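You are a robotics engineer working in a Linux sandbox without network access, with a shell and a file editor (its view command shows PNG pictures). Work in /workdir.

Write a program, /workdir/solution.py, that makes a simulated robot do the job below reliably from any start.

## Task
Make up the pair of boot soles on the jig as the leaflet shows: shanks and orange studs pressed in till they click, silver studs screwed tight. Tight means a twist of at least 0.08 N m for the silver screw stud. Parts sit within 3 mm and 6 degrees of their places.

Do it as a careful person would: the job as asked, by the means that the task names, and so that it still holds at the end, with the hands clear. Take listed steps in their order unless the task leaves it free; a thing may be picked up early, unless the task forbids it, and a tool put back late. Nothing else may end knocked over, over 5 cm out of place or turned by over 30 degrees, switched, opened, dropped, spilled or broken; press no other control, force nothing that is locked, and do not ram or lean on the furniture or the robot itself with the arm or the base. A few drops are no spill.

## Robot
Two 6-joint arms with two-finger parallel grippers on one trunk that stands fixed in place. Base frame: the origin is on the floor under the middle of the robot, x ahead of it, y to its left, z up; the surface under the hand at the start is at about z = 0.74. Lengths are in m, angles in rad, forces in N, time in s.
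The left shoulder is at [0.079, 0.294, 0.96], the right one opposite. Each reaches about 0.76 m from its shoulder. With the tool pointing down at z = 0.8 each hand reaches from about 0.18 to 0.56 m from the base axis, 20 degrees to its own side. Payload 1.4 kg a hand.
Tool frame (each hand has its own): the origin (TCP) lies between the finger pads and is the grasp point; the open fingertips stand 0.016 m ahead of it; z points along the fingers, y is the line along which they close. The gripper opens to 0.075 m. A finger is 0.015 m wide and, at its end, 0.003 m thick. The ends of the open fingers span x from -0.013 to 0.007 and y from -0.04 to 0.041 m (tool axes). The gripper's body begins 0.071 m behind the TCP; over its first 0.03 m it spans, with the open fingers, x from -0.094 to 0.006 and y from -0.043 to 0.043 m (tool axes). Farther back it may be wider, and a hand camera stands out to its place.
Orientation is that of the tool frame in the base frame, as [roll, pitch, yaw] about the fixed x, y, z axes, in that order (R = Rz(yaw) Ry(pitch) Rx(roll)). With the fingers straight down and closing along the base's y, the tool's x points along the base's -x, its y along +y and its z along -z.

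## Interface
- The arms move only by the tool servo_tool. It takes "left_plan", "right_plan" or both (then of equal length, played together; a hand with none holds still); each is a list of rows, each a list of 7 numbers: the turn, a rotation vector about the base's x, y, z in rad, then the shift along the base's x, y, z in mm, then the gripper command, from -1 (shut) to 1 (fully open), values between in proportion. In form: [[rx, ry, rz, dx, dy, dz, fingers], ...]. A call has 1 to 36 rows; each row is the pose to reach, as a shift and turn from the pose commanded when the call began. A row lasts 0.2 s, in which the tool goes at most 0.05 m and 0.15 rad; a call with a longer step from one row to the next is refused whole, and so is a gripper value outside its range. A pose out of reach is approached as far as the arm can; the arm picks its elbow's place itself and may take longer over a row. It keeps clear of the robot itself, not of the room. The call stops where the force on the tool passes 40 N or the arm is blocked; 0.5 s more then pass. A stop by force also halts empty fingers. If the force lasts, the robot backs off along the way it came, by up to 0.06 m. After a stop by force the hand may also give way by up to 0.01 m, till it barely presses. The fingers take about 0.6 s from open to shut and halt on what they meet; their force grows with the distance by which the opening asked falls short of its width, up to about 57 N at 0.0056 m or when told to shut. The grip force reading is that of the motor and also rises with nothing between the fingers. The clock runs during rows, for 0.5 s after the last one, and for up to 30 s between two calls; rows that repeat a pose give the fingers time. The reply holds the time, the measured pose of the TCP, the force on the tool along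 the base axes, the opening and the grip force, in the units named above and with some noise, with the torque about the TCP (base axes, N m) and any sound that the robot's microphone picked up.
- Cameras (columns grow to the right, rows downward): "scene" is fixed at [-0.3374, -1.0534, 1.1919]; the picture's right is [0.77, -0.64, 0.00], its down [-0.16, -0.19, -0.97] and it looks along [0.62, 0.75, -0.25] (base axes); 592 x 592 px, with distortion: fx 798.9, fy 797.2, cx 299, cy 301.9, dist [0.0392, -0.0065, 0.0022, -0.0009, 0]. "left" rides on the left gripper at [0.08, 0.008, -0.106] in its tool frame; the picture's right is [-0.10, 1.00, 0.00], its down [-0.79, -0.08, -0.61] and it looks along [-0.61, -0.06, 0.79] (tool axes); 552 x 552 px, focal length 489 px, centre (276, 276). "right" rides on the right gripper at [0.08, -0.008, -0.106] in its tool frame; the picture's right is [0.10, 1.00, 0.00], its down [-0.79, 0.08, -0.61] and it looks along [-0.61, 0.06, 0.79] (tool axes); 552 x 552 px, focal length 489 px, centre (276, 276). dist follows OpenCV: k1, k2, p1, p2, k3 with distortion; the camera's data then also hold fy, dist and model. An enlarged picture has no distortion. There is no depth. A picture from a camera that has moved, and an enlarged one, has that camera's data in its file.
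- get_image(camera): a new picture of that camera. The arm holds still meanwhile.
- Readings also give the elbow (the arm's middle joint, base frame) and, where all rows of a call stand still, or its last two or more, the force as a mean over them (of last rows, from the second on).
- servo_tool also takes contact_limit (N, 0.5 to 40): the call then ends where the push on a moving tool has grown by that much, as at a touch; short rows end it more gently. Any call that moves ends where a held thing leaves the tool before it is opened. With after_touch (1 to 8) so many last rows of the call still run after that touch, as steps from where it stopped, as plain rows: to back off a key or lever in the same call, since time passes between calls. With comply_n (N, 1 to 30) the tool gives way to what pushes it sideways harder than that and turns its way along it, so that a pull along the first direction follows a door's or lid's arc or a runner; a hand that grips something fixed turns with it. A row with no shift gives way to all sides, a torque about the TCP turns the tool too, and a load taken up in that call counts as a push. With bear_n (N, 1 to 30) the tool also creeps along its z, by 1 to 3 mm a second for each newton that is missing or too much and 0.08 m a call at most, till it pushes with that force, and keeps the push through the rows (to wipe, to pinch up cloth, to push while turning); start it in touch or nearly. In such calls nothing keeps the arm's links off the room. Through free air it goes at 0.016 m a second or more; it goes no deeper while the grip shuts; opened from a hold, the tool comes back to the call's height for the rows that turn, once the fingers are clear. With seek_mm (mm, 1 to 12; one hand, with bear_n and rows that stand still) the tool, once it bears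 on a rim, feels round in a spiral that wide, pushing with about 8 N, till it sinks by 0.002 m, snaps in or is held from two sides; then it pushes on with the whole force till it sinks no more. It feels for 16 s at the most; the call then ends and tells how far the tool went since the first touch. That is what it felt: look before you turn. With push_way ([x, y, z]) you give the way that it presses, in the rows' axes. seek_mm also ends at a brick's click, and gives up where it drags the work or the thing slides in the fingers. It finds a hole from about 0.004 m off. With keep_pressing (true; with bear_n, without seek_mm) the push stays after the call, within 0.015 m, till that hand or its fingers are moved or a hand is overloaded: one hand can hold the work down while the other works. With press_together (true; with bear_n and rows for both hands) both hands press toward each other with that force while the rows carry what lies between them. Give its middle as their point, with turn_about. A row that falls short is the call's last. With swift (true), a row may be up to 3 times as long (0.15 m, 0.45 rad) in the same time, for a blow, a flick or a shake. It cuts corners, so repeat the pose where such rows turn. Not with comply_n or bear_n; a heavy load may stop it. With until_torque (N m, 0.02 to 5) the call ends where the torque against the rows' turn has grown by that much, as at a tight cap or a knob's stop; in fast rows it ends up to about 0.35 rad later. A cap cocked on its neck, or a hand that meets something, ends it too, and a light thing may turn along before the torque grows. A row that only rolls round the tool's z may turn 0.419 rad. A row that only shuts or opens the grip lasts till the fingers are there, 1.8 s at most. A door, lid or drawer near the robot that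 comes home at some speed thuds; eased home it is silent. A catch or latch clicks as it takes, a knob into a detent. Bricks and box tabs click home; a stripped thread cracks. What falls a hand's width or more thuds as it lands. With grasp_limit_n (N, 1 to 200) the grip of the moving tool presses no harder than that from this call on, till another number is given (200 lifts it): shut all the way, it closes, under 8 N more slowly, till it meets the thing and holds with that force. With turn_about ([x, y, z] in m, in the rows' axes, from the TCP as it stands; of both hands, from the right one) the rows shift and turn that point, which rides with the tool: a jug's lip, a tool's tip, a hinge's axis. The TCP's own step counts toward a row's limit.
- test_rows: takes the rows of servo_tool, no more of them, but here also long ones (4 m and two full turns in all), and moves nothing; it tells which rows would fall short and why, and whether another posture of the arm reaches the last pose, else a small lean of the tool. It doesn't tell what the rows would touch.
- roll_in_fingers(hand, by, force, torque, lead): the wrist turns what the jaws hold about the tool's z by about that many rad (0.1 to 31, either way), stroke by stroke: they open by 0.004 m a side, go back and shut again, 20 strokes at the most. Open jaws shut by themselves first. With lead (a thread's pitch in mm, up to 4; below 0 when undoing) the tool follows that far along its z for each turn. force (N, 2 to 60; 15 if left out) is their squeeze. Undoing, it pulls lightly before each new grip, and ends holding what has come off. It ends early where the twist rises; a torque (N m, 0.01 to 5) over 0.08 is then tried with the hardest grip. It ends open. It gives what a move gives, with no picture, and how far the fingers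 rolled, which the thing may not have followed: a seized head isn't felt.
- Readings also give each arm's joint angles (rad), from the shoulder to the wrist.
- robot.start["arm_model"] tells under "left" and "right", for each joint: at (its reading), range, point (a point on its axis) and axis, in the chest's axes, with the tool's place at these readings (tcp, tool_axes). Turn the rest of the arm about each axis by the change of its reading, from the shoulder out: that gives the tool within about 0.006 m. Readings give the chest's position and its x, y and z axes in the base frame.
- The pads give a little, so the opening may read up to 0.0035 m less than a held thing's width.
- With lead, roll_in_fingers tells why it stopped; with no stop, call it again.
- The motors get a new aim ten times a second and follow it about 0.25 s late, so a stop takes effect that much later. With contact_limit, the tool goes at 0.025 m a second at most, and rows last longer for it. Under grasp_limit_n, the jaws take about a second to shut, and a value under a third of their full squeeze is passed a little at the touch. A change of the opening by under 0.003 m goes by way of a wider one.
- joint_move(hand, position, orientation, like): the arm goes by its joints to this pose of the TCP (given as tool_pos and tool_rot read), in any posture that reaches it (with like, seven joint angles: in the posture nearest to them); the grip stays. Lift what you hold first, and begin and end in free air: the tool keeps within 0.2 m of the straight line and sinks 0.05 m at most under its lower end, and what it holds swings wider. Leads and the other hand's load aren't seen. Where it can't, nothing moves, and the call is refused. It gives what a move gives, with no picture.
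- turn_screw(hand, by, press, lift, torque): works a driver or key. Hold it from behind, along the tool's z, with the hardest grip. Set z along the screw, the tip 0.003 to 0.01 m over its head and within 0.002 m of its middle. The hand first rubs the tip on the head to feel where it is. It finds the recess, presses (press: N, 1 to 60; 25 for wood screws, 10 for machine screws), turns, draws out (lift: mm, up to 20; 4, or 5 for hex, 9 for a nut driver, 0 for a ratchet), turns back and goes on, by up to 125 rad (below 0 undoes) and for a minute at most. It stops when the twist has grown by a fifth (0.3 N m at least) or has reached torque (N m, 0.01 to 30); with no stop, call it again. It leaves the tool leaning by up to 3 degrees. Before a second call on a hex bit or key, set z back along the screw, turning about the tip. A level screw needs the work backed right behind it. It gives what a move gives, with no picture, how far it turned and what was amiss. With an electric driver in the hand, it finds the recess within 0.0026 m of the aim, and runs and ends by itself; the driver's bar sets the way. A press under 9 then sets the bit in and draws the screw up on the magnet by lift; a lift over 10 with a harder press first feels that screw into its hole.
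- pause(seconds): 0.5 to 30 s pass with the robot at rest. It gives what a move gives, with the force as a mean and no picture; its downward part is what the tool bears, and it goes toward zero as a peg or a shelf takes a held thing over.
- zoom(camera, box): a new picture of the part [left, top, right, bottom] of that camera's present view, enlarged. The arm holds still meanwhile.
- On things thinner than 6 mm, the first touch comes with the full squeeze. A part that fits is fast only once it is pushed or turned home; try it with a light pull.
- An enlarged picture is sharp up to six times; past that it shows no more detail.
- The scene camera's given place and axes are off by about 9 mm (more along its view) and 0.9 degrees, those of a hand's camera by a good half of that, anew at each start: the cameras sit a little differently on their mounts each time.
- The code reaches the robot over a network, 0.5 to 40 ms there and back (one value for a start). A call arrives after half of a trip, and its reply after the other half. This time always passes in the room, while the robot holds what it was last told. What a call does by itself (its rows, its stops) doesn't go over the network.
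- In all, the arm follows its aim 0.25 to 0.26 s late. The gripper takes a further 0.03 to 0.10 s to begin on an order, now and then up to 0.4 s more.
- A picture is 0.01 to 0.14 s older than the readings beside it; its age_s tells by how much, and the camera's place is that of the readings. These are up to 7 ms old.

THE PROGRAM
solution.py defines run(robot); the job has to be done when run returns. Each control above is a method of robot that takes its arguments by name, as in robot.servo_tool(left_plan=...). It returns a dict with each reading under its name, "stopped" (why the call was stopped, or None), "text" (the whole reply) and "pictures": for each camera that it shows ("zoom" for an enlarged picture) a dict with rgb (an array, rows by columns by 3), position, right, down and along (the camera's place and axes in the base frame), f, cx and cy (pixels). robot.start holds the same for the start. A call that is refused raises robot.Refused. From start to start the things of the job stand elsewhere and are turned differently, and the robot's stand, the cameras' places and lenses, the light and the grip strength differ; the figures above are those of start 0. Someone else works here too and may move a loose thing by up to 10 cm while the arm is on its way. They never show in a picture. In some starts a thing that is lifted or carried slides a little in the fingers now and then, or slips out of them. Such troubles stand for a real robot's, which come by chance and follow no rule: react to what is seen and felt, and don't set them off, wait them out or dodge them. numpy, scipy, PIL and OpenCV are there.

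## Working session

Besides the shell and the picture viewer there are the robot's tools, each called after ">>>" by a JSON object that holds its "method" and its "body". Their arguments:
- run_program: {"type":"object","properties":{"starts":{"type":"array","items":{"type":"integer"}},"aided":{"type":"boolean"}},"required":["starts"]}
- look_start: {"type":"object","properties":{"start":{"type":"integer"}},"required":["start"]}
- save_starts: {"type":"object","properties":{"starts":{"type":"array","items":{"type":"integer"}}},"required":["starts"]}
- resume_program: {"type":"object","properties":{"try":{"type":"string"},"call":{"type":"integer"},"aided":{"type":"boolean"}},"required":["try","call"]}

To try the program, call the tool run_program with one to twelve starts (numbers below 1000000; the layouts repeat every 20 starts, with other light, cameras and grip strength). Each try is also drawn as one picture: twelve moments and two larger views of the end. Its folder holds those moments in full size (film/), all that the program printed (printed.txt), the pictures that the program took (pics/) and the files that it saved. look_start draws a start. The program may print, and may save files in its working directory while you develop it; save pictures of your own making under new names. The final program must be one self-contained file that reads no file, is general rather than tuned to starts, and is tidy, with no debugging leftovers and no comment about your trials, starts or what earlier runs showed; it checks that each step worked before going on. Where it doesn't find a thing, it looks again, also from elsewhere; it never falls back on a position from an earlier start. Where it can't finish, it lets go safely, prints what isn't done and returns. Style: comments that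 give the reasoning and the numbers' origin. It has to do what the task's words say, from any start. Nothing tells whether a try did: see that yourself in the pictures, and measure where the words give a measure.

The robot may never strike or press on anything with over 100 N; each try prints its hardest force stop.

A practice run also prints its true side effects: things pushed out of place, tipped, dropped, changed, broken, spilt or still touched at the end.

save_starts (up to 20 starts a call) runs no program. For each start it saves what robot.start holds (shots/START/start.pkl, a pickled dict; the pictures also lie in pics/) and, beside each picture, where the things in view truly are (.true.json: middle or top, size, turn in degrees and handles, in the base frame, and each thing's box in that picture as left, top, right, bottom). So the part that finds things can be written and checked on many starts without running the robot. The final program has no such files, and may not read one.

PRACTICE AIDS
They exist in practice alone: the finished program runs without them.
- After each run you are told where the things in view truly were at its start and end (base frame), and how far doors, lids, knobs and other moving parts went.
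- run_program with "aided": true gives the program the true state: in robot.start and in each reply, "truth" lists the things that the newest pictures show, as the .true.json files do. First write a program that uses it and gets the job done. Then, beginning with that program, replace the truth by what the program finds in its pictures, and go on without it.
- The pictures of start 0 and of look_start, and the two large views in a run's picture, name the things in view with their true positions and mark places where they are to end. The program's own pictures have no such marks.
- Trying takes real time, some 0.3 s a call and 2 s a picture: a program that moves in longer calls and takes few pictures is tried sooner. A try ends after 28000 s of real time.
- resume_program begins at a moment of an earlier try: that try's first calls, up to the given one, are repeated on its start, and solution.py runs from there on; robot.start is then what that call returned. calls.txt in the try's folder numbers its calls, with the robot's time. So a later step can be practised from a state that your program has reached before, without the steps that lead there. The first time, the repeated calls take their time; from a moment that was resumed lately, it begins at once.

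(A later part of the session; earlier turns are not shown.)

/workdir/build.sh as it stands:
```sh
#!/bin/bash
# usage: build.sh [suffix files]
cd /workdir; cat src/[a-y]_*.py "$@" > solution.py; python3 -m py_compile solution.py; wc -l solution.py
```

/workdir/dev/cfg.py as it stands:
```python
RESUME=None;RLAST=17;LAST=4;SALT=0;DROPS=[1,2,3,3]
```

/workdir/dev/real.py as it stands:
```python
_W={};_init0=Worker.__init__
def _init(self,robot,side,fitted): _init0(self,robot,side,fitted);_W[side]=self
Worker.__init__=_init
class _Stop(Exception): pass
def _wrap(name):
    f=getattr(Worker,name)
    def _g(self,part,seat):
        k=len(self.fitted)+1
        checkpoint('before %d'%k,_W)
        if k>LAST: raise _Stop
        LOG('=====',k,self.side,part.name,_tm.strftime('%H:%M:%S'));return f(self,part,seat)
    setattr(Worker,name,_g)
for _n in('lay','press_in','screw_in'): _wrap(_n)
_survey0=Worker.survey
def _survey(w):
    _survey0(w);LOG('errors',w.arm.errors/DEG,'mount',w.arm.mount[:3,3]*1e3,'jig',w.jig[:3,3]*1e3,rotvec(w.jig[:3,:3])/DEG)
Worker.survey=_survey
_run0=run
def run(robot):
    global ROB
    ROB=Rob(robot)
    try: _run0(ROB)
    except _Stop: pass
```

```bash
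cd /workdir && sed -n 271,520p src/f_work.py
```

```text
        for search in (24, 56):         # play in the wrist can tip the whole view by some degrees
            if not good(fit, 25, 0.7):
                wide = Fit(view, self.jig_marks(sides), jig, slack(search / 6, search / 12, 1, 1), MIDDLE, search)
                fit = wide if good(wide, 1.3 * fit.count, 0.45) else fit
        if not good(fit, 25, 0.33):     # under the light, a sole's near edge is blue on the same blue
            raise Trouble(f"the {self.side} hand does not see where the {self.part.name} goes")
        return fit.T

    def see_work(self, jig, near=True, sunk=False):
        """Measures the part in the hand and the jig in one picture; returns the jig. A small part
        that may have `sunk` in is not measured: the rings and studs behind it would spoil that."""
        view = self.arm.look()
        if self.arm.opening < self.part.width - 4 * MM:
            raise Trouble(f"the {self.part.name} slipped out of the fingers")
        if not (sunk and self.part.pegged):
            self.see_held(view, (jig @ sole_seat(self.side))[2, 3])
        self.part.hide(view, self.carried())
        if self.part is self.sole:      # too little shows to tell more than the play in the first joint
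            return self.see_jig(view, self.jig, np.array([0.5 * MM, 1.5 * MM, 0.4 * MM, *[0.2 * DEG] * 3]))
        return self.see_jig(view, jig, slack(1.5, 0.3, 0.2, 0.5) if near else slack(3, 2, 1, 1))

    def misses(self, seat):
        """How far each of the held part's pegs or holes is from its place."""
        points = np.array([point for point, _ in self.part.pins])
        return at(self.carried(), points) - at(seat, points)

    def hover(self, seat, aside):
        """The tool's pose with the held part 2 mm short of meeting its seat. The press that
        follows draws the hand inward by a third of that."""
        aside = aside + self.arm.outward(seat) * 0.7 * MM
        return pose(aside) @ raised(seat, self.part.pins[0][1] + 2 * MM) @ inv(self.held)

    def feel(self, jig, seat, beside):
        """Sets the held part down beside its place, where its height is known. Along the line of
        sight that gives its distance: to 0.25 mm in height, against 1.5 mm from the grip."""
        arm = self.arm
        for _ in range(4):
            arm.land(self.hover(jig @ seat, beside))
            arm.press(self.carried()[:3, 3], 2)
            jig = self.see_work(jig, near=False)
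            misses, sight = self.misses(jig @ seat), self.sight()
            if norm(misses[:, :2], axis=1).min() > 2.8 * MM:        # else it may have slipped into the hole
                short = self.part.pins[0][1] - misses[:, 2].min()
                farther = short * sight[2] / (sight[2] ** 2 + (0.25 / 1.5) ** 2)
                self.held, self.felt = inv(arm.T) @ pose(sight * farther) @ self.carried(), True
                break
        return jig

    def enter(self, seat):
        """Brings the held part down until its pegs are in their holes, or its holes on their pins.
        Returns the jig as last seen.

        A peg that has missed sticks where it stands, so each new try begins with a lift."""
        arm, part, jig = self.arm, self.part, self.jig
        (lead, first), *rest = part.pins
        later = [(point, height) for point, height in rest if height < first]
        lead = lead if later else np.mean([point for point, _ in part.pins], 0)

        def is_in(mouth, jig):
            """Plainly below the mouth; or so near the hole's axis that it could not rest on the rim."""
            misses = self.misses(jig @ seat) - UP * (mouth - part.entered)
            return misses[:, 2].max() < 0 or norm(misses + UP * part.entered, axis=1).max() < 1.6 * MM

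        beside = rot(UP * arm.bearing(jig @ seat)) @ [-1, self.sign, 0] * (3.8 if part.pegged else 5.3) * MM
        arm.go(arm.over(self.hover(jig @ seat, beside * (part is not self.sole)), 10 * MM))
        jig, self.felt = self.see_work(jig, near=False), False
        for aim in self.AIMS:
            if not self.felt and part is not self.sole:
                jig = self.feel(jig, seat, beside)
            aside = rot(UP * heading_of(arm.T)) @ [*aim, 0] * MM * (0.35 if part is self.sole else 1)
            for _ in range(4):
                arm.land(self.hover(jig @ seat, aside))
                jig = self.see_work(jig)
                if norm(gap(arm.T, self.hover(jig @ seat, aside))[:2]) < 0.8 * MM:
                    break
            arm.press(at(self.carried(), lead), 2, stir=1.5)
            if not arm.clicked and not is_in(first, self.see_work(jig, sunk=True)):
                continue
            for point, mouth in later:      # gently: pushed so far from the grip, a sole pivots in the fingers
                arm.creep(raised(jig @ seat, mouth - 5 * MM) @ inv(self.held))
                arm.press(at(self.carried(), point), 0, stir=1)
            if all(is_in(mouth, self.see_work(jig)) for _, mouth in later):
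                return jig
        raise Trouble(f"the {part.name} did not find its place")

    def proud(self, jig, seat, sunk=False):
        """How high the held part stands over its seat. Its pegs are in their holes, so it must
        be where the line of sight passes over them."""
        miss, sight = self.misses(self.see_work(jig, False, sunk) @ seat).mean(0), self.sight()
        return miss[2] - sight[2] * (miss[:2] @ sight[:2]) / (sight[:2] @ sight[:2])

    def let_go(self):
        self.arm.jaws(self.part.width + 12 * MM)
        self.part, self.held, self.fast = None, None, False

    def bring(self, part, seat, start):
        """Takes a part, enters it and begins with start(jig), as often as need be. Returns the jig."""
        def once():
            if self.part and self.arm.opening < part.width - 4 * MM:
                self.part, self.loose = None, []
            if self.part is None:
                self.take(part, self.tilt_for(part, seat))
            jig = self.enter(seat)
            start(jig)
            self.fast = True
            return jig
        return persist(once)

    # ---- the leaflet's steps

    def lay(self, part, seat):
        """A sole or the bar: onto the pins, and down until it rests."""
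        def lower(jig):
            for _ in range(3):
                self.arm.creep(raised(jig @ seat, -3 * MM) @ inv(self.held))
                jig = self.see_work(jig)
                if self.misses(jig @ seat)[:, 2].max() < 1.5 * MM:
                    return
            raise Trouble(f"the {part.name} sticks on its pins")
        self.bring(part, seat, lower)
        self.let_go()

    def push(self, point):
        """Harder and harder until it clicks, which takes about 5 N. Returns whether it did.
        It eases off to 2 N only: below that the arm rises, and some 2 N pull a stud out again."""
        arm = self.arm
        for force in (5, 7.5, 10):
            if arm.clicked or arm.press(point, force):
                break
        arm.press(point, 2)
        return arm.clicked

    def press_in(self, part, seat):
        """A shank or an orange stud."""
        arm = self.arm

        def push_held(jig):
            if not self.push(self.carried()[:3, 3]) and self.proud(jig, seat, sunk=True) > 3 * MM:
                raise Trouble(f"the {part.name} did not go in")
        top = at(self.bring(part, seat, push_held) @ seat, UP * part.body[:, 2].max())
        self.let_go()

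        def push_on_top():
            """Freed from the grip it stands straight in its holes, and the shut fingers press it home."""
            above = hand_pose(top + UP * 2 * MM, heading_of(arm.T), self.tilt_for(part, seat), held=CORNER)
            arm.go(arm.over(above, 10 * MM), 0)
            arm.settle(above)
            if not self.push(top):
                raise Trouble(f"the {part.name} did not click")
        if not arm.clicked:
            persist(push_on_top, 3)

    def screw_in(self, part, seat):
        """A silver stud: half turns with a light grip, then a measured twist."""
        arm, strokes = self.arm, iter(range(1, 20))
        grip = lead = None

        def start_of(jig, stroke):
            return raised(jig @ seat, max(0, THREAD_LENGTH - stroke * THREAD_PITCH / 2)) @ inv(grip)

        def half_turn(jig, stroke):
            """Commanded poses, clockwise, 7.5 degrees apart."""
            return [pose(lead) @ arm.aim(about((jig @ seat)[:3, 3], -UP * a) @ start_of(jig, stroke))
                    for a in np.linspace(0, np.pi, 25)]

        def start_thread(jig):
            """With a third of the push that entered it. A light pull then tells whether it may be let go:
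            in free air that lifts the hand by over 3 mm."""
            nonlocal grip, lead
            grip, lead = self.held, arm.lead[:3] + gap(arm.rest, arm.sent)[:3] / 3
            arm.send(half_turn(jig, 0)[1:], until_torque=0.15)
            arm.rest, height = arm.sent, arm.T[2, 3]
            arm.press(self.carried()[:3, 3], -2)
            if arm.T[2, 3] > height + 2.5 * MM:
                raise Trouble(f"the thread of the {part.name} did not take")
            arm.press(self.carried()[:3, 3], 0)

        def turn_home():
            nonlocal lead
            for stroke in strokes:
                start, path = start_of(jig, stroke), half_turn(jig, stroke)
                turned = wrap(heading_of(start) - heading_of(arm.T) - np.pi / 2) + np.pi / 2
                arm.set_jaws(26 * MM)       # clear of the hexagon's corners
                arm.send([arm.sent] + path[int(np.clip(turned / np.pi * 24, 0, 24)):0:-3] + path[:1] * 2, swift=True)
                lead = np.clip(lead + 0.6 * gap(arm.T, start)[:3], -4 * MM, 4 * MM)
                arm.jaws(part.width - 3 * MM)
                if arm.opening < part.width - 2 * MM:
                    raise Trouble(f"the {part.name} is no longer between the fingers")
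                # A swift stroke would overshoot the stop, so the one that may reach it is slow.
                path, swift = half_turn(jig, stroke), (stroke + 1) * THREAD_PITCH / 2 < THREAD_LENGTH
                stopped = arm.send(path[3::3] if swift else path[1:], until_torque=0.15, swift=swift)
                # Tight too early, it may be jammed rather than home; then its height has to tell.
                if stopped and self.tighten((jig @ seat)[:3, 3]) and (not swift or self.proud(jig, seat) < 1.5 * MM):
                    return
            raise Trouble(f"the {part.name} did not get tight")
        jig = self.bring(part, seat, start_thread)
        persist(turn_home, 3)
        self.let_go()

    def tighten(self, axis):
        """Winds up the wrist by some 0.1 N m a step. As much again of the reading may be its own
        friction, so a reading of 0.25 leaves well over the 0.08 N m that is asked."""
        arm = self.arm
        for _ in range(10):
            arm.send([about(axis, -UP * 0.012) @ arm.sent] * 2)
            if arm.twist() > 0.25:
                arm.send([arm.read] * 2)
                return True
        return False

    def seat_on_sole(self, xy, yaw):
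        """A seat in the jig's frame; yaw(bearing) gives the heading of the fingers there."""
        seat = sole_seat(self.side) @ pose(on_sole(self.side, xy))
        return seat @ pose(R=rot(UP * yaw(self.arm.bearing(self.jig @ seat) - yaw_of(self.jig))))

    def steps(self, kind):
        """For each part of this kind: how it is put in, the part, and its seat in the jig's frame."""
        if kind == "sole":
            return [(self.lay, self.sole, sole_seat(self.side))]
        if kind == "clamp bar":
            return [(self.lay, BAR, flat(0, 0, SOLE_THICK, -self.sign * np.pi / 2))]
        if kind == "shank":
            return [(self.press_in, SHANK, self.seat_on_sole(np.mean(SHANK_HOLES, 0), lambda b: 0))]
        if kind == "orange studs":
            return [(self.press_in, ORANGE, self.seat_on_sole(xy, lambda b: b)) for xy in ORANGE_HOLES]
        return [(self.screw_in, SILVER, self.seat_on_sole(xy, lambda b: b + np.pi / 2)) for xy in SILVER_HOLES]

    def finds(self, part):
        try:
            return self.locate(part) is not None
        except Trouble:
            return False

    def withdraw(self):
        """Lays what is still in the hand on the board, where the sole lay, and stands aside."""
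        if self.part and not self.fast:
            x, y, _ = at(self.tray, MIDDLE - self.part.middle)
            height = BOARD_Z + self.part.top + PEG_LENGTH * self.part.pegged
            self.arm.go(flat(x, y, height, yaw_of(self.tray)) @ inv(self.held))
        if self.part:
            self.let_go()
        self.park()
```

```bash
cd /workdir && echo 'RESUME=None;RLAST=17;LAST=17;SALT=0;DROPS=[]' > dev/cfg.py && ./build.sh dev/harness.py dev/cfg.py dev/real.py && tail -20 solution.py
```

```text
1583 solution.py
class _Stop(Exception): pass
def _wrap(name):
    f=getattr(Worker,name)
    def _g(self,part,seat):
        k=len(self.fitted)+1
        checkpoint('before %d'%k,_W)
        if k>LAST: raise _Stop
        LOG('=====',k,self.side,part.name,_tm.strftime('%H:%M:%S'));return f(self,part,seat)
    setattr(Worker,name,_g)
for _n in('lay','press_in','screw_in'): _wrap(_n)
_survey0=Worker.survey
def _survey(w):
    _survey0(w);LOG('errors',w.arm.errors/DEG,'mount',w.arm.mount[:3,3]*1e3,'jig',w.jig[:3,3]*1e3,rotvec(w.jig[:3,:3])/DEG)
Worker.survey=_survey
_run0=run
def run(robot):
    global ROB
    ROB=Rob(robot)
    try: _run0(ROB)
    except _Stop: pass
```

>>> {"method": "run_program", "body": {"starts": [60,62,63,64,65,66,67,69,70,71,72,73]}}

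```text
start 60: the program ran to its end; ended at 1201 s after 657 calls; force stops 0; side effects: none; picture: runs/032_start60/film.png
truly, at the start (base frame, m): left boot sole middle [0.575, 0.362, 0.757], turned -92.0 degrees; right boot sole middle [0.552, -0.437, 0.757], turned -84.0 degrees; yellow clamp bar middle [0.645, -0.313, 0.758], turned -86.0 degrees; black shank middle [0.616, 0.234, 0.754], turned 0.0 degrees; orange stud middle [0.521, 0.209, 0.756], turned -90.0 degrees; orange stud middle [0.52, 0.259, 0.756], turned -90.0 degrees; orange stud middle [0.566, 0.209, 0.756], turned -90.0 degrees; orange stud middle [0.565, 0.259, 0.756], turned -90.0 degrees; silver screw stud middle [0.476, 0.208, 0.757], turned -90.0 degrees; silver screw stud middle [0.475, 0.258, 0.757], turned -90.0 degrees; black shank middle [0.584, -0.306, 0.754], turned 4.0 degrees; orange stud middle [0.488, -0.288, 0.756], turned -86.0 degrees; orange stud middle [0.491, -0.337, 0.756], turned -86.0 degrees; orange stud middle [0.533, -0.285, 0.756], turned -86.0 degrees; orange stud middle [0.536, -0.335, 0.756], turned -86.0 degrees; silver screw stud middle [0.443, -0.29, 0.757], turned -86.0 degrees
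truly, at the end (base frame, m): left boot sole middle [0.567, 0.069, 0.756], turned -91.0 degrees; right boot sole middle [0.567, -0.039, 0.756], turned -91.0 degrees; yellow clamp bar middle [0.511, 0.015, 0.766], turned 90.0 degrees; black shank middle [0.561, 0.072, 0.762], turned 90.0 degrees; orange stud middle [0.614, 0.097, 0.764], turned -91.0 degrees; orange stud middle [0.659, 0.044, 0.764], turned -88.0 degrees; orange stud middle [0.613, 0.039, 0.764], turned -103.0 degrees; orange stud middle [0.659, 0.085, 0.764], turned -97.0 degrees; silver screw stud middle [0.468, 0.089, 0.766], turned -29.0 degrees; silver screw stud middle [0.468, 0.051, 0.766], turned -31.0 degrees; black shank middle [0.561, -0.042, 0.762], turned 89.0 degrees; orange stud middle [0.659, -0.016, 0.764], turned -43.0 degrees; orange stud middle [0.658, -0.057, 0.764], turned -47.0 degrees; orange stud middle [0.613, -0.011, 0.764], turned -53.0 degrees; orange stud middle [0.612, -0.069, 0.764], turned -58.0 degrees; silver screw stud middle [0.468, -0.019, 0.766], turned 34.0 degrees
Both soles are made up.

start 62: the program ran to its end; ended at 1161 s after 630 calls; force stops 0; side effects: none; picture: runs/032_start62/film.png
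truly, at the start (base frame, m): left boot sole middle [0.557, 0.375, 0.757], turned -85.0 degrees; right boot sole middle [0.561, -0.442, 0.757], turned -87.0 degrees; yellow clamp bar middle [0.658, -0.322, 0.758], turned -89.0 degrees; black shank middle [0.612, 0.253, 0.754], turned 7.0 degrees; orange stud middle [0.521, 0.216, 0.756], turned -83.0 degrees; orange stud middle [0.515, 0.266, 0.756], turned -83.0 degrees; orange stud middle [0.566, 0.222, 0.756], turned -83.0 degrees; orange stud middle [0.56, 0.271, 0.756], turned -83.0 degrees; silver screw stud middle [0.476, 0.211, 0.757], turned -83.0 degrees; silver screw stud middle [0.47, 0.26, 0.757], turned -83.0 degrees; black shank middle [0.598, -0.313, 0.754], turned 1.0 degrees; orange stud middle [0.502, -0.291, 0.756], turned -89.0 degrees; orange stud middle [0.504, -0.341, 0.756], turned -89.0 degrees; orange stud middle [0.547, -0.29, 0.756], turned -89.0 degrees; orange stud middle [0.549, -0.34, 0.756], turned -89.0 degrees; silver screw stud middle [0.457, -0.292, 0.757], turned -89.0 degrees
truly, at the end (base frame, m): left boot sole middle [0.567, 0.069, 0.756], turned -91.0 degrees; right boot sole middle [0.567, -0.039, 0.756], turned -91.0 degrees; yellow clamp bar middle [0.511, 0.015, 0.766], turned 90.0 degrees; black shank middle [0.561, 0.072, 0.762], turned 89.0 degrees; orange stud middle [0.659, 0.044, 0.764], turned -93.0 degrees; orange stud middle [0.614, 0.097, 0.764], turned -98.0 degrees; orange stud middle [0.613, 0.039, 0.764], turned -103.0 degrees; silver screw stud middle [0.469, 0.089, 0.766], turned -28.0 degrees; silver screw stud middle [0.468, 0.051, 0.766], turned -32.0 degrees; black shank middle [0.561, -0.042, 0.762], turned 89.0 degrees; orange stud middle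 [0.659, -0.016, 0.764], turned -90.0 degrees; orange stud middle [0.658, -0.057, 0.764], turned -44.0 degrees; orange stud middle [0.613, -0.011, 0.764], turned -75.0 degrees; orange stud middle [0.612, -0.069, 0.764], turned -56.0 degrees; silver screw stud middle [0.468, -0.019, 0.766], turned 34.0 degrees; silver screw stud middle [0.467, -0.057, 0.766], turned 30.0 degrees
Trying again: the clamp bar lay askew.
Both soles are made up.

start 63: the program ran to its end; ended at 1138 s after 602 calls; force stops 0; side effects: none; picture: runs/032_start63/film.png
truly, at the start (base frame, m): left boot sole middle [0.581, 0.353, 0.757], turned -97.0 degrees; right boot sole middle [0.567, -0.428, 0.757], turned -88.0 degrees; yellow clamp bar middle [0.667, -0.31, 0.758], turned -90.0 degrees; black shank middle [0.61, 0.222, 0.754], turned -5.0 degrees; orange stud middle [0.513, 0.205, 0.756], turned -95.0 degrees; orange stud middle [0.517, 0.255, 0.756], turned -95.0 degrees; orange stud middle [0.558, 0.201, 0.756], turned -95.0 degrees; orange stud middle [0.562, 0.251, 0.756], turned -95.0 degrees; silver screw stud middle [0.468, 0.209, 0.757], turned -95.0 degrees; silver screw stud middle [0.472, 0.258, 0.757], turned -95.0 degrees; black shank middle [0.607, -0.3, 0.754], turned 0.0 degrees; orange stud middle [0.512, -0.275, 0.756], turned -90.0 degrees; orange stud middle [0.512, -0.325, 0.756], turned -90.0 degrees; orange stud middle [0.557, -0.275, 0.756], turned -90.0 degrees; orange stud middle [0.557, -0.325, 0.756], turned -90.0 degrees; silver screw stud middle [0.467, -0.275, 0.757], turned -90.0 degrees
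truly, at the end (base frame, m): left boot sole middle [0.568, 0.069, 0.756], turned -91.0 degrees; right boot sole middle [0.567, -0.039, 0.756], turned -91.0 degrees; yellow clamp bar middle [0.512, 0.016, 0.766], turned 90.0 degrees; black shank middle [0.562, 0.072, 0.762], turned 90.0 degrees; orange stud middle [0.659, 0.044, 0.764], turned -88.0 degrees; orange stud middle [0.66, 0.085, 0.764], turned -86.0 degrees; orange stud middle [0.613, 0.04, 0.764], turned -103.0 degrees; orange stud middle [0.614, 0.098, 0.764], turned -98.0 degrees; silver screw stud middle [0.468, 0.051, 0.766], turned -33.0 degrees; silver screw stud middle [0.469, 0.089, 0.766], turned -29.0 degrees; black shank middle [0.561, -0.042, 0.762], turned -91.0 degrees; orange stud middle [0.659, -0.016, 0.764], turned -87.0 degrees; orange stud middle [0.658, -0.057, 0.764], turned -45.0 degrees; orange stud middle [0.613, -0.01, 0.764], turned -75.0 degrees; orange stud middle [0.612, -0.068, 0.764], turned -56.0 degrees; silver screw stud middle [0.467, -0.057, 0.766], turned 30.0 degrees
Trying again: the clamp bar lay askew.
Both soles are made up.

start 64: the program ran to its end; ended at 1113 s after 610 calls; force stops 0; side effects: none; picture: runs/032_start64/film.png
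truly, at the start (base frame, m): left boot sole middle [0.567, 0.343, 0.757], turned -92.0 degrees; right boot sole middle [0.558, -0.436, 0.757], turned -88.0 degrees; yellow clamp bar middle [0.658, -0.318, 0.758], turned -90.0 degrees; black shank middle [0.607, 0.215, 0.754], turned 0.0 degrees; orange stud middle [0.512, 0.19, 0.756], turned -90.0 degrees; orange stud middle [0.512, 0.24, 0.756], turned -90.0 degrees; orange stud middle [0.557, 0.19, 0.756], turned -90.0 degrees; orange stud middle [0.557, 0.24, 0.756], turned -90.0 degrees; silver screw stud middle [0.467, 0.19, 0.757], turned -90.0 degrees; silver screw stud middle [0.467, 0.24, 0.757], turned -90.0 degrees; black shank middle [0.598, -0.308, 0.754], turned 0.0 degrees; orange stud middle [0.503, -0.284, 0.756], turned -90.0 degrees; orange stud middle [0.503, -0.334, 0.756], turned -90.0 degrees; orange stud middle [0.548, -0.284, 0.756], turned -90.0 degrees; orange stud middle [0.548, -0.334, 0.756], turned -90.0 degrees; silver screw stud middle [0.458, -0.284, 0.757], turned -90.0 degrees
truly, at the end (base frame, m): left boot sole middle [0.567, 0.069, 0.756], turned -91.0 degrees; right boot sole middle [0.567, -0.039, 0.756], turned -91.0 degrees; yellow clamp bar middle [0.511, 0.015, 0.766], turned 90.0 degrees; black shank middle [0.561, 0.072, 0.762], turned 89.0 degrees; orange stud middle [0.613, 0.098, 0.764], turned -99.0 degrees; silver screw stud middle [0.468, 0.051, 0.766], turned -32.0 degrees; silver screw stud middle [0.468, 0.089, 0.766], turned -28.0 degrees; black shank middle [0.561, -0.042, 0.762], turned 89.0 degrees; orange stud middle [0.659, -0.057, 0.764], turned -44.0 degrees; orange stud middle [0.612, -0.068, 0.764], turned -56.0 degrees; right sole board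 middle [0.558, -0.379, 0.746], turned -90.0 degrees; left sole board middle [0.567, 0.285, 0.746], turned -90.0 degrees
Trying again: the clamp bar lay askew.
Both soles are made up.

start 65: the program ran to its end; ended at 1155 s after 615 calls; force stops 0; side effects: none; picture: runs/032_start65/film.png
truly, at the start (base frame, m): left boot sole middle [0.567, 0.343, 0.757], turned -92.0 degrees; right boot sole middle [0.555, -0.433, 0.757], turned -86.0 degrees; yellow clamp bar middle [0.651, -0.313, 0.758], turned -88.0 degrees; black shank middle [0.607, 0.215, 0.754], turned 0.0 degrees; orange stud middle [0.512, 0.19, 0.756], turned -90.0 degrees; orange stud middle [0.512, 0.24, 0.756], turned -90.0 degrees; orange stud middle [0.557, 0.19, 0.756], turned -90.0 degrees; orange stud middle [0.557, 0.24, 0.756], turned -90.0 degrees; silver screw stud middle [0.467, 0.19, 0.757], turned -90.0 degrees; silver screw stud middle [0.467, 0.24, 0.757], turned -90.0 degrees; black shank middle [0.591, -0.304, 0.754], turned 2.0 degrees; orange stud middle [0.495, -0.282, 0.756], turned -88.0 degrees; orange stud middle [0.497, -0.332, 0.756], turned -88.0 degrees; orange stud middle [0.54, -0.281, 0.756], turned -88.0 degrees; orange stud middle [0.542, -0.331, 0.756], turned -88.0 degrees; silver screw stud middle [0.45, -0.284, 0.757], turned -88.0 degrees
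truly, at the end (base frame, m): left boot sole middle [0.567, 0.069, 0.756], turned -91.0 degrees; right boot sole middle [0.566, -0.039, 0.756], turned -91.0 degrees; yellow clamp bar middle [0.51, 0.015, 0.766], turned 90.0 degrees; black shank middle [0.561, 0.072, 0.762], turned 90.0 degrees; orange stud middle [0.659, 0.085, 0.764], turned -85.0 degrees; orange stud middle [0.659, 0.044, 0.764], turned -88.0 degrees; orange stud middle [0.613, 0.097, 0.764], turned -99.0 degrees; orange stud middle [0.613, 0.039, 0.764], turned -103.0 degrees; silver screw stud middle [0.468, 0.089, 0.766], turned -28.0 degrees; silver screw stud middle [0.468, 0.051, 0.766], turned -32.0 degrees; black shank middle [0.56, -0.042, 0.762], turned 89.0 degrees; orange stud middle [0.659, -0.016, 0.764], turned -88.0 degrees; orange stud middle [0.658, -0.057, 0.764], turned -49.0 degrees; orange stud middle [0.613, -0.011, 0.764], turned -72.0 degrees; orange stud middle [0.612, -0.069, 0.764], turned -52.0 degrees; silver screw stud middle [0.468, -0.019, 0.766], turned 35.0 degrees
Both soles are made up.

start 66: the program ran to its end; ended at 892 s after 506 calls; force stops 0; side effects: none; picture: runs/032_start66/film.png
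truly, at the start (base frame, m): left boot sole middle [0.567, 0.343, 0.757], turned -92.0 degrees; right boot sole middle [0.557, -0.437, 0.757], turned -86.0 degrees; yellow clamp bar middle [0.653, -0.317, 0.758], turned -88.0 degrees; black shank middle [0.607, 0.215, 0.754], turned 0.0 degrees; orange stud middle [0.512, 0.19, 0.756], turned -90.0 degrees; orange stud middle [0.512, 0.24, 0.756], turned -90.0 degrees; orange stud middle [0.557, 0.19, 0.756], turned -90.0 degrees; orange stud middle [0.557, 0.24, 0.756], turned -90.0 degrees; silver screw stud middle [0.467, 0.19, 0.757], turned -90.0 degrees; silver screw stud middle [0.467, 0.24, 0.757], turned -90.0 degrees; black shank middle [0.593, -0.308, 0.754], turned 2.0 degrees; orange stud middle [0.497, -0.286, 0.756], turned -88.0 degrees; orange stud middle [0.499, -0.336, 0.756], turned -88.0 degrees; orange stud middle [0.542, -0.285, 0.756], turned -88.0 degrees; orange stud middle [0.544, -0.335, 0.756], turned -88.0 degrees; silver screw stud middle [0.452, -0.287, 0.757], turned -88.0 degrees
truly, at the end (base frame, m): left boot sole middle [0.567, 0.069, 0.756], turned -90.0 degrees; right boot sole middle [0.567, -0.039, 0.756], turned -90.0 degrees; yellow clamp bar middle [0.511, 0.015, 0.766], turned 90.0 degrees; black shank middle [0.561, 0.072, 0.762], turned 90.0 degrees; orange stud middle [0.659, 0.086, 0.764], turned -85.0 degrees; orange stud middle [0.659, 0.045, 0.764], turned -88.0 degrees; orange stud middle [0.613, 0.04, 0.764], turned -103.0 degrees; orange stud middle [0.613, 0.098, 0.764], turned -98.0 degrees; silver screw stud middle [0.467, 0.19, 0.757], turned -90.0 degrees; silver screw stud middle [0.467, 0.24, 0.757], turned -90.0 degrees; black shank middle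 [0.561, -0.042, 0.762], turned 89.0 degrees; orange stud middle [0.659, -0.016, 0.764], turned -88.0 degrees; orange stud middle [0.659, -0.057, 0.764], turned -49.0 degrees; orange stud middle [0.613, -0.011, 0.764], turned -73.0 degrees; orange stud middle [0.613, -0.069, 0.764], turned -53.0 degrees; silver screw stud middle [0.442, -0.078, 0.76], turned -5.0 degrees
Trying again: the clamp bar lay askew.
Trying again: the silver stud is no longer between the fingers.
Trying again: the silver stud is no longer between the fingers.
Stopped, because the silver stud is no longer between the fingers. Not done or not finished: right silver studs, left silver studs

start 67: the program ran to its end; ended at 1134 s after 615 calls; force stops 0; side effects: none; picture: runs/032_start67/film.png
truly, at the start (base frame, m): left boot sole middle [0.567, 0.343, 0.757], turned -92.0 degrees; right boot sole middle [0.558, -0.428, 0.757], turned -82.0 degrees; yellow clamp bar middle [0.644, -0.301, 0.758], turned -84.0 degrees; black shank middle [0.607, 0.215, 0.754], turned 0.0 degrees; orange stud middle [0.512, 0.19, 0.756], turned -90.0 degrees; orange stud middle [0.512, 0.24, 0.756], turned -90.0 degrees; orange stud middle [0.557, 0.19, 0.756], turned -90.0 degrees; orange stud middle [0.557, 0.24, 0.756], turned -90.0 degrees; silver screw stud middle [0.467, 0.19, 0.757], turned -90.0 degrees; silver screw stud middle [0.467, 0.24, 0.757], turned -90.0 degrees; black shank middle [0.584, -0.297, 0.754], turned 6.0 degrees; orange stud middle [0.487, -0.282, 0.756], turned -84.0 degrees; orange stud middle [0.492, -0.332, 0.756], turned -84.0 degrees; orange stud middle [0.531, -0.277, 0.756], turned -84.0 degrees; orange stud middle [0.537, -0.327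, 0.756], turned -84.0 degrees; silver screw stud middle [0.442, -0.287, 0.757], turned -84.0 degrees
truly, at the end (base frame, m): left boot sole middle [0.567, 0.069, 0.756], turned -91.0 degrees; right boot sole middle [0.567, -0.039, 0.756], turned -91.0 degrees; yellow clamp bar middle [0.511, 0.016, 0.766], turned 90.0 degrees; black shank middle [0.561, 0.073, 0.762], turned 89.0 degrees; orange stud middle [0.659, 0.045, 0.764], turned -89.0 degrees; orange stud middle [0.613, 0.098, 0.764], turned -99.0 degrees; orange stud middle [0.613, 0.04, 0.764], turned -104.0 degrees; silver screw stud middle [0.468, 0.09, 0.766], turned -29.0 degrees; silver screw stud middle [0.468, 0.052, 0.766], turned -33.0 degrees; black shank middle [0.561, -0.041, 0.762], turned 89.0 degrees; orange stud middle [0.659, -0.015, 0.764], turned -40.0 degrees; orange stud middle [0.658, -0.056, 0.764], turned -44.0 degrees; orange stud middle [0.613, -0.01, 0.764], turned -51.0 degrees; orange stud middle [0.612, -0.068, 0.764], turned -55.0 degrees; right sole board middle [0.551, -0.371, 0.746], turned -84.0 degrees; left sole board middle [0.567, 0.285, 0.746], turned -90.0 degrees
Both soles are made up.

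start 69: the program ran to its end; ended at 1178 s after 624 calls; force stops 0; side effects: none; picture: runs/032_start69/film.png
truly, at the start (base frame, m): left boot sole middle [0.576, 0.35, 0.757], turned -94.0 degrees; right boot sole middle [0.568, -0.438, 0.757], turned -85.0 degrees; yellow clamp bar middle [0.662, -0.315, 0.758], turned -87.0 degrees; black shank middle [0.611, 0.22, 0.754], turned -2.0 degrees; orange stud middle [0.516, 0.199, 0.756], turned -92.0 degrees; orange stud middle [0.517, 0.249, 0.756], turned -92.0 degrees; orange stud middle [0.561, 0.197, 0.756], turned -92.0 degrees; orange stud middle [0.562, 0.247, 0.756], turned -92.0 degrees; silver screw stud middle [0.471, 0.2, 0.757], turned -92.0 degrees; black shank middle [0.601, -0.308, 0.754], turned 3.0 degrees; orange stud middle [0.505, -0.288, 0.756], turned -87.0 degrees; orange stud middle [0.508, -0.338, 0.756], turned -87.0 degrees; orange stud middle [0.55, -0.286, 0.756], turned -87.0 degrees; orange stud middle [0.553, -0.336, 0.756], turned -87.0 degrees; silver screw stud middle [0.46, -0.29, 0.757], turned -87.0 degrees; silver screw stud middle [0.463, -0.34, 0.757], turned -87.0 degrees
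truly, at the end (base frame, m): left boot sole middle [0.567, 0.069, 0.756], turned -91.0 degrees; right boot sole middle [0.567, -0.039, 0.756], turned -90.0 degrees; yellow clamp bar middle [0.511, 0.016, 0.766], turned 90.0 degrees; black shank middle [0.561, 0.072, 0.762], turned 90.0 degrees; orange stud middle [0.659, 0.044, 0.764], turned -90.0 degrees; orange stud middle [0.659, 0.085, 0.764], turned -88.0 degrees; orange stud middle [0.614, 0.098, 0.764], turned -104.0 degrees; silver screw stud middle [0.468, 0.051, 0.766], turned -31.0 degrees; silver screw stud middle [0.468, 0.089, 0.766], turned -28.0 degrees; black shank middle [0.561, -0.042, 0.762], turned 88.0 degrees; orange stud middle [0.659, -0.016, 0.764], turned -44.0 degrees; orange stud middle [0.659, -0.057, 0.764], turned -48.0 degrees; orange stud middle [0.613, -0.01, 0.764], turned -54.0 degrees; orange stud middle [0.613, -0.068, 0.764], turned -53.0 degrees; right sole board middle [0.565, -0.38, 0.746], turned -87.0 degrees; left sole board middle [0.574, 0.292, 0.746], turned -92.0 degrees
Trying again: the clamp bar lay askew.
Both soles are made up.

start 70: the program ran to its end; ended at 1091 s after 584 calls; force stops 0; side effects: none; picture: runs/032_start70/film.png
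truly, at the start (base frame, m): left boot sole middle [0.565, 0.368, 0.757], turned -89.0 degrees; right boot sole middle [0.552, -0.439, 0.757], turned -86.0 degrees; yellow clamp bar middle [0.649, -0.318, 0.758], turned -88.0 degrees; black shank middle [0.61, 0.242, 0.754], turned 3.0 degrees; orange stud middle [0.517, 0.213, 0.756], turned -87.0 degrees; orange stud middle [0.514, 0.262, 0.756], turned -87.0 degrees; orange stud middle [0.562, 0.215, 0.756], turned -87.0 degrees; orange stud middle [0.559, 0.264, 0.756], turned -87.0 degrees; silver screw stud middle [0.472, 0.211, 0.757], turned -87.0 degrees; silver screw stud middle [0.469, 0.26, 0.757], turned -87.0 degrees; black shank middle [0.589, -0.309, 0.754], turned 2.0 degrees; orange stud middle [0.493, -0.287, 0.756], turned -88.0 degrees; orange stud middle [0.494, -0.337, 0.756], turned -88.0 degrees; orange stud middle [0.538, -0.286, 0.756], turned -88.0 degrees; orange stud middle [0.539, -0.336, 0.756], turned -88.0 degrees; silver screw stud middle [0.448, -0.289, 0.757], turned -88.0 degrees
truly, at the end (base frame, m): left boot sole middle [0.567, 0.069, 0.756], turned -90.0 degrees; right boot sole middle [0.567, -0.039, 0.756], turned -91.0 degrees; yellow clamp bar middle [0.511, 0.016, 0.766], turned 90.0 degrees; black shank middle [0.561, 0.072, 0.762], turned 90.0 degrees; orange stud middle [0.659, 0.085, 0.764], turned -90.0 degrees; orange stud middle [0.659, 0.044, 0.764], turned -93.0 degrees; orange stud middle [0.614, 0.098, 0.764], turned -97.0 degrees; orange stud middle [0.613, 0.04, 0.764], turned -102.0 degrees; silver screw stud middle [0.468, 0.089, 0.766], turned -28.0 degrees; silver screw stud middle [0.468, 0.051, 0.766], turned -34.0 degrees; black shank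 middle [0.561, -0.042, 0.762], turned 89.0 degrees; orange stud middle [0.659, -0.016, 0.764], turned -88.0 degrees; orange stud middle [0.659, -0.057, 0.764], turned -42.0 degrees; orange stud middle [0.613, -0.01, 0.764], turned -73.0 degrees; orange stud middle [0.612, -0.068, 0.764], turned -53.0 degrees; silver screw stud middle [0.468, -0.019, 0.766], turned 35.0 degrees
Both soles are made up.

start 71: the program ran to its end; ended at 1167 s after 632 calls; force stops 0; side effects: none; picture: runs/032_start71/film.png
truly, at the start (base frame, m): left boot sole middle [0.572, 0.345, 0.757], turned -89.0 degrees; right boot sole middle [0.567, -0.428, 0.757], turned -88.0 degrees; yellow clamp bar middle [0.667, -0.31, 0.758], turned -90.0 degrees; black shank middle [0.619, 0.22, 0.754], turned 3.0 degrees; orange stud middle [0.526, 0.189, 0.756], turned -87.0 degrees; orange stud middle [0.523, 0.239, 0.756], turned -87.0 degrees; orange stud middle [0.571, 0.192, 0.756], turned -87.0 degrees; orange stud middle [0.568, 0.242, 0.756], turned -87.0 degrees; silver screw stud middle [0.481, 0.187, 0.757], turned -87.0 degrees; silver screw stud middle [0.478, 0.237, 0.757], turned -87.0 degrees; black shank middle [0.607, -0.3, 0.754], turned 0.0 degrees; orange stud middle [0.512, -0.325, 0.756], turned -90.0 degrees; orange stud middle [0.557, -0.275, 0.756], turned -90.0 degrees; orange stud middle [0.557, -0.325, 0.756], turned -90.0 degrees; silver screw stud middle [0.467, -0.275, 0.757], turned -90.0 degrees; silver screw stud middle [0.467, -0.325, 0.757], turned -90.0 degrees
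truly, at the end (base frame, m): left boot sole middle [0.567, 0.069, 0.756], turned -90.0 degrees; right boot sole middle [0.567, -0.039, 0.756], turned -91.0 degrees; yellow clamp bar middle [0.511, 0.015, 0.766], turned 89.0 degrees; black shank middle [0.561, 0.072, 0.762], turned 90.0 degrees; orange stud middle [0.66, 0.085, 0.764], turned -89.0 degrees; orange stud middle [0.659, 0.044, 0.764], turned -93.0 degrees; orange stud middle [0.614, 0.097, 0.764], turned -97.0 degrees; silver screw stud middle [0.469, 0.089, 0.766], turned -30.0 degrees; silver screw stud middle [0.468, 0.051, 0.766], turned -34.0 degrees; orange stud middle [0.659, -0.016, 0.764], turned -89.0 degrees; orange stud middle [0.659, -0.057, 0.764], turned -45.0 degrees; orange stud middle [0.612, -0.069, 0.764], turned -56.0 degrees; silver screw stud middle [0.468, -0.057, 0.766], turned 29.0 degrees; left sole board middle [0.575, 0.287, 0.746], turned -87.0 degrees; right sole board middle [0.567, -0.37, 0.746], turned -90.0 degrees
Trying again: the clamp bar lay askew.
Trying again: the clamp bar lay askew.
Both soles are made up.

start 72: the program ran to its end; ended at 244 s after 127 calls; force stops 0; side effects: none; picture: runs/032_start72/film.png
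truly, at the start (base frame, m): left boot sole middle [0.565, 0.347, 0.757], turned -91.0 degrees; right boot sole middle [0.55, -0.436, 0.757], turned -92.0 degrees; yellow clamp bar middle [0.659, -0.326, 0.758], turned -94.0 degrees; black shank middle [0.608, 0.22, 0.754], turned 1.0 degrees; orange stud middle [0.513, 0.193, 0.756], turned -89.0 degrees; orange stud middle [0.512, 0.243, 0.756], turned -89.0 degrees; orange stud middle [0.558, 0.194, 0.756], turned -89.0 degrees; orange stud middle [0.557, 0.244, 0.756], turned -89.0 degrees; silver screw stud middle [0.468, 0.193, 0.757], turned -89.0 degrees; silver screw stud middle [0.467, 0.242, 0.757], turned -89.0 degrees; black shank middle [0.6, -0.311, 0.754], turned -4.0 degrees; orange stud middle [0.507, -0.279, 0.756], turned -94.0 degrees; orange stud middle [0.503, -0.329, 0.756], turned -94.0 degrees; orange stud middle [0.552, -0.283, 0.756], turned -94.0 degrees; orange stud middle [0.548, -0.333, 0.756], turned -94.0 degrees; silver screw stud middle [0.462, -0.276, 0.757], turned -94.0 degrees
truly, at the end (base frame, m): left boot sole middle [0.567, 0.069, 0.756], turned -90.0 degrees; right boot sole middle [0.567, -0.039, 0.756], turned -90.0 degrees; yellow clamp bar middle [0.666, -0.323, 0.758], turned -133.0 degrees; orange stud middle [0.513, 0.193, 0.756], turned -89.0 degrees; orange stud middle [0.512, 0.243, 0.756], turned -89.0 degrees; silver screw stud middle [0.468, 0.193, 0.757], turned -89.0 degrees; silver screw stud middle [0.467, 0.242, 0.757], turned -89.0 degrees; black shank middle [0.6, -0.311, 0.754], turned -4.0 degrees; orange stud middle [0.507, -0.279, 0.756], turned -94.0 degrees; orange stud middle [0.503, -0.329, 0.756], turned -94.0 degrees; orange stud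 middle [0.552, -0.283, 0.756], turned -94.0 degrees; orange stud middle [0.548, -0.333, 0.756], turned -94.0 degrees; silver screw stud middle [0.462, -0.276, 0.757], turned -94.0 degrees; silver screw stud middle [0.458, -0.326, 0.757], turned -94.0 degrees; left sole board middle [0.566, 0.289, 0.746], turned -89.0 degrees; right sole board middle [0.555, -0.378, 0.746], turned -94.0 degrees
Trying again: the clamp bar lay askew.
Trying again: the clamp bar is no longer where it was seen.
Trying again: the clamp bar is no longer where it was seen.
Trying again: the clamp bar is no longer where it was seen.
Trying again: the clamp bar is no longer where it was seen.
Trying again: the clamp bar is no longer where it was seen.
Trying again: the clamp bar is no longer where it was seen.
Stopped, because the clamp bar is no longer where it was seen. Not done or not finished: the clamp bar, right shank, left shank, left orange studs, right orange studs, right silver studs, left silver studs

start 73: the program ran to its end; ended at 1170 s after 635 calls; force stops 0; side effects: none; picture: runs/032_start73/film.png
truly, at the start (base frame, m): left boot sole middle [0.567, 0.358, 0.757], turned -88.0 degrees; right boot sole middle [0.547, -0.44, 0.757], turned -94.0 degrees; yellow clamp bar middle [0.658, -0.333, 0.758], turned -96.0 degrees; black shank middle [0.616, 0.233, 0.754], turned 4.0 degrees; orange stud middle [0.523, 0.202, 0.756], turned -86.0 degrees; orange stud middle [0.519, 0.252, 0.756], turned -86.0 degrees; orange stud middle [0.568, 0.205, 0.756], turned -86.0 degrees; orange stud middle [0.564, 0.255, 0.756], turned -86.0 degrees; silver screw stud middle [0.478, 0.199, 0.757], turned -86.0 degrees; silver screw stud middle [0.475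, 0.249, 0.757], turned -86.0 degrees; black shank middle [0.6, -0.317, 0.754], turned -6.0 degrees; orange stud middle [0.507, -0.283, 0.756], turned -96.0 degrees; orange stud middle [0.503, -0.333, 0.756], turned -96.0 degrees; orange stud middle [0.552, -0.287, 0.756], turned -96.0 degrees; orange stud middle [0.547, -0.337, 0.756], turned -96.0 degrees; silver screw stud middle [0.463, -0.278, 0.757], turned -96.0 degrees
truly, at the end (base frame, m): left boot sole middle [0.568, 0.069, 0.756], turned -91.0 degrees; right boot sole middle [0.567, -0.039, 0.756], turned -91.0 degrees; yellow clamp bar middle [0.511, 0.015, 0.766], turned -90.0 degrees; black shank middle [0.562, 0.072, 0.762], turned 90.0 degrees; orange stud middle [0.614, 0.097, 0.764], turned -96.0 degrees; silver screw stud middle [0.469, 0.089, 0.766], turned -29.0 degrees; silver screw stud middle [0.468, 0.051, 0.766], turned -33.0 degrees; orange stud middle [0.659, -0.057, 0.764], turned -92.0 degrees; orange stud middle [0.613, -0.069, 0.764], turned -79.0 degrees; silver screw stud middle [0.468, -0.057, 0.766], turned 30.0 degrees; silver screw stud middle [0.468, -0.019, 0.766], turned 34.0 degrees; right sole board middle [0.553, -0.383, 0.746], turned -96.0 degrees; left sole board middle [0.571, 0.301, 0.746], turned -86.0 degrees
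Trying again: the clamp bar lay askew.
Both soles are made up.
```

```bash
cd /workdir && cat sl.sh && python3 dev/ev.py 032 | cut -c1-260 && grep -n "===== 3" runs/032_start72/dev.txt
```

```text
#!/bin/bash
# show the dev log of the newest (or given) run
R=$(ls -d /workdir/runs/${1}* | tail -1); date; echo $R; sed "s/'\(left\|right\)_mean force': \[[^]]*\],\? \?//g; s/{}//; s/<<module>//; s/array//g" $R/dev.txt | cut -c1-${2:-260}
032_start60 t=1201 DONE
032_start62 t=1161 DONE
032_start63 t=1138 DONE
032_start64 t=1112 DONE
032_start65 t=1155 DONE
032_start66 t=892 not done 
      [13 p143] see_jig 0.34/52 
      [15 p160] the silver stud is no longer between the fingers. 
      [15 p160] the silver stud is no longer between the fingers. 
      [15 p160] Stopped, because the silver stud is no longer between the fingers. Not done or not finished: right silver stud
032_start67 t=1134 DONE
032_start69 t=1177 DONE 
      [4 p57] 3+ aims 
      [13 p134] see_jig 0.35/48
032_start70 t=1091 DONE
032_start71 t=1166 DONE 
      [7 #217] heard': 'pop'} 6.2s 
      [7] push on top
032_start72 t=243 not done 
      [3 #82] stopped in row 2 (right hand): the held thing left the tool; t 
      [3 p34] see_loose 0.13/33 
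      [3 p34] the clamp bar is no longer where it was seen. 
      [3 p36] see_loose 0.14/33 
      [3 p36] the clamp bar is no longer where it was seen. 
      [3 p39] see_loose 0.15/42 
      [3 p39] the clamp bar is no longer where it was seen. 
      [3 p42] see_loose 0.20/59 
      [3 p42] the clamp bar is no longer where it was seen. 
      [3 p44] see_loose 0.10/24 
      [3 p44] the clamp bar is no longer where it was seen. 
      [3 p47] see_loose 0.21/63 
      [3 p47] the clamp bar is no longer where it was seen. 
      [3 p50] see_loose 0.19/58 
      [3 p50] Stopped, because the clamp bar is no longer where it was seen. Not done or not finished: the clamp bar, right 
032_start73 t=1169 DONE
167:===== 3 right clamp bar 12:38:33
```

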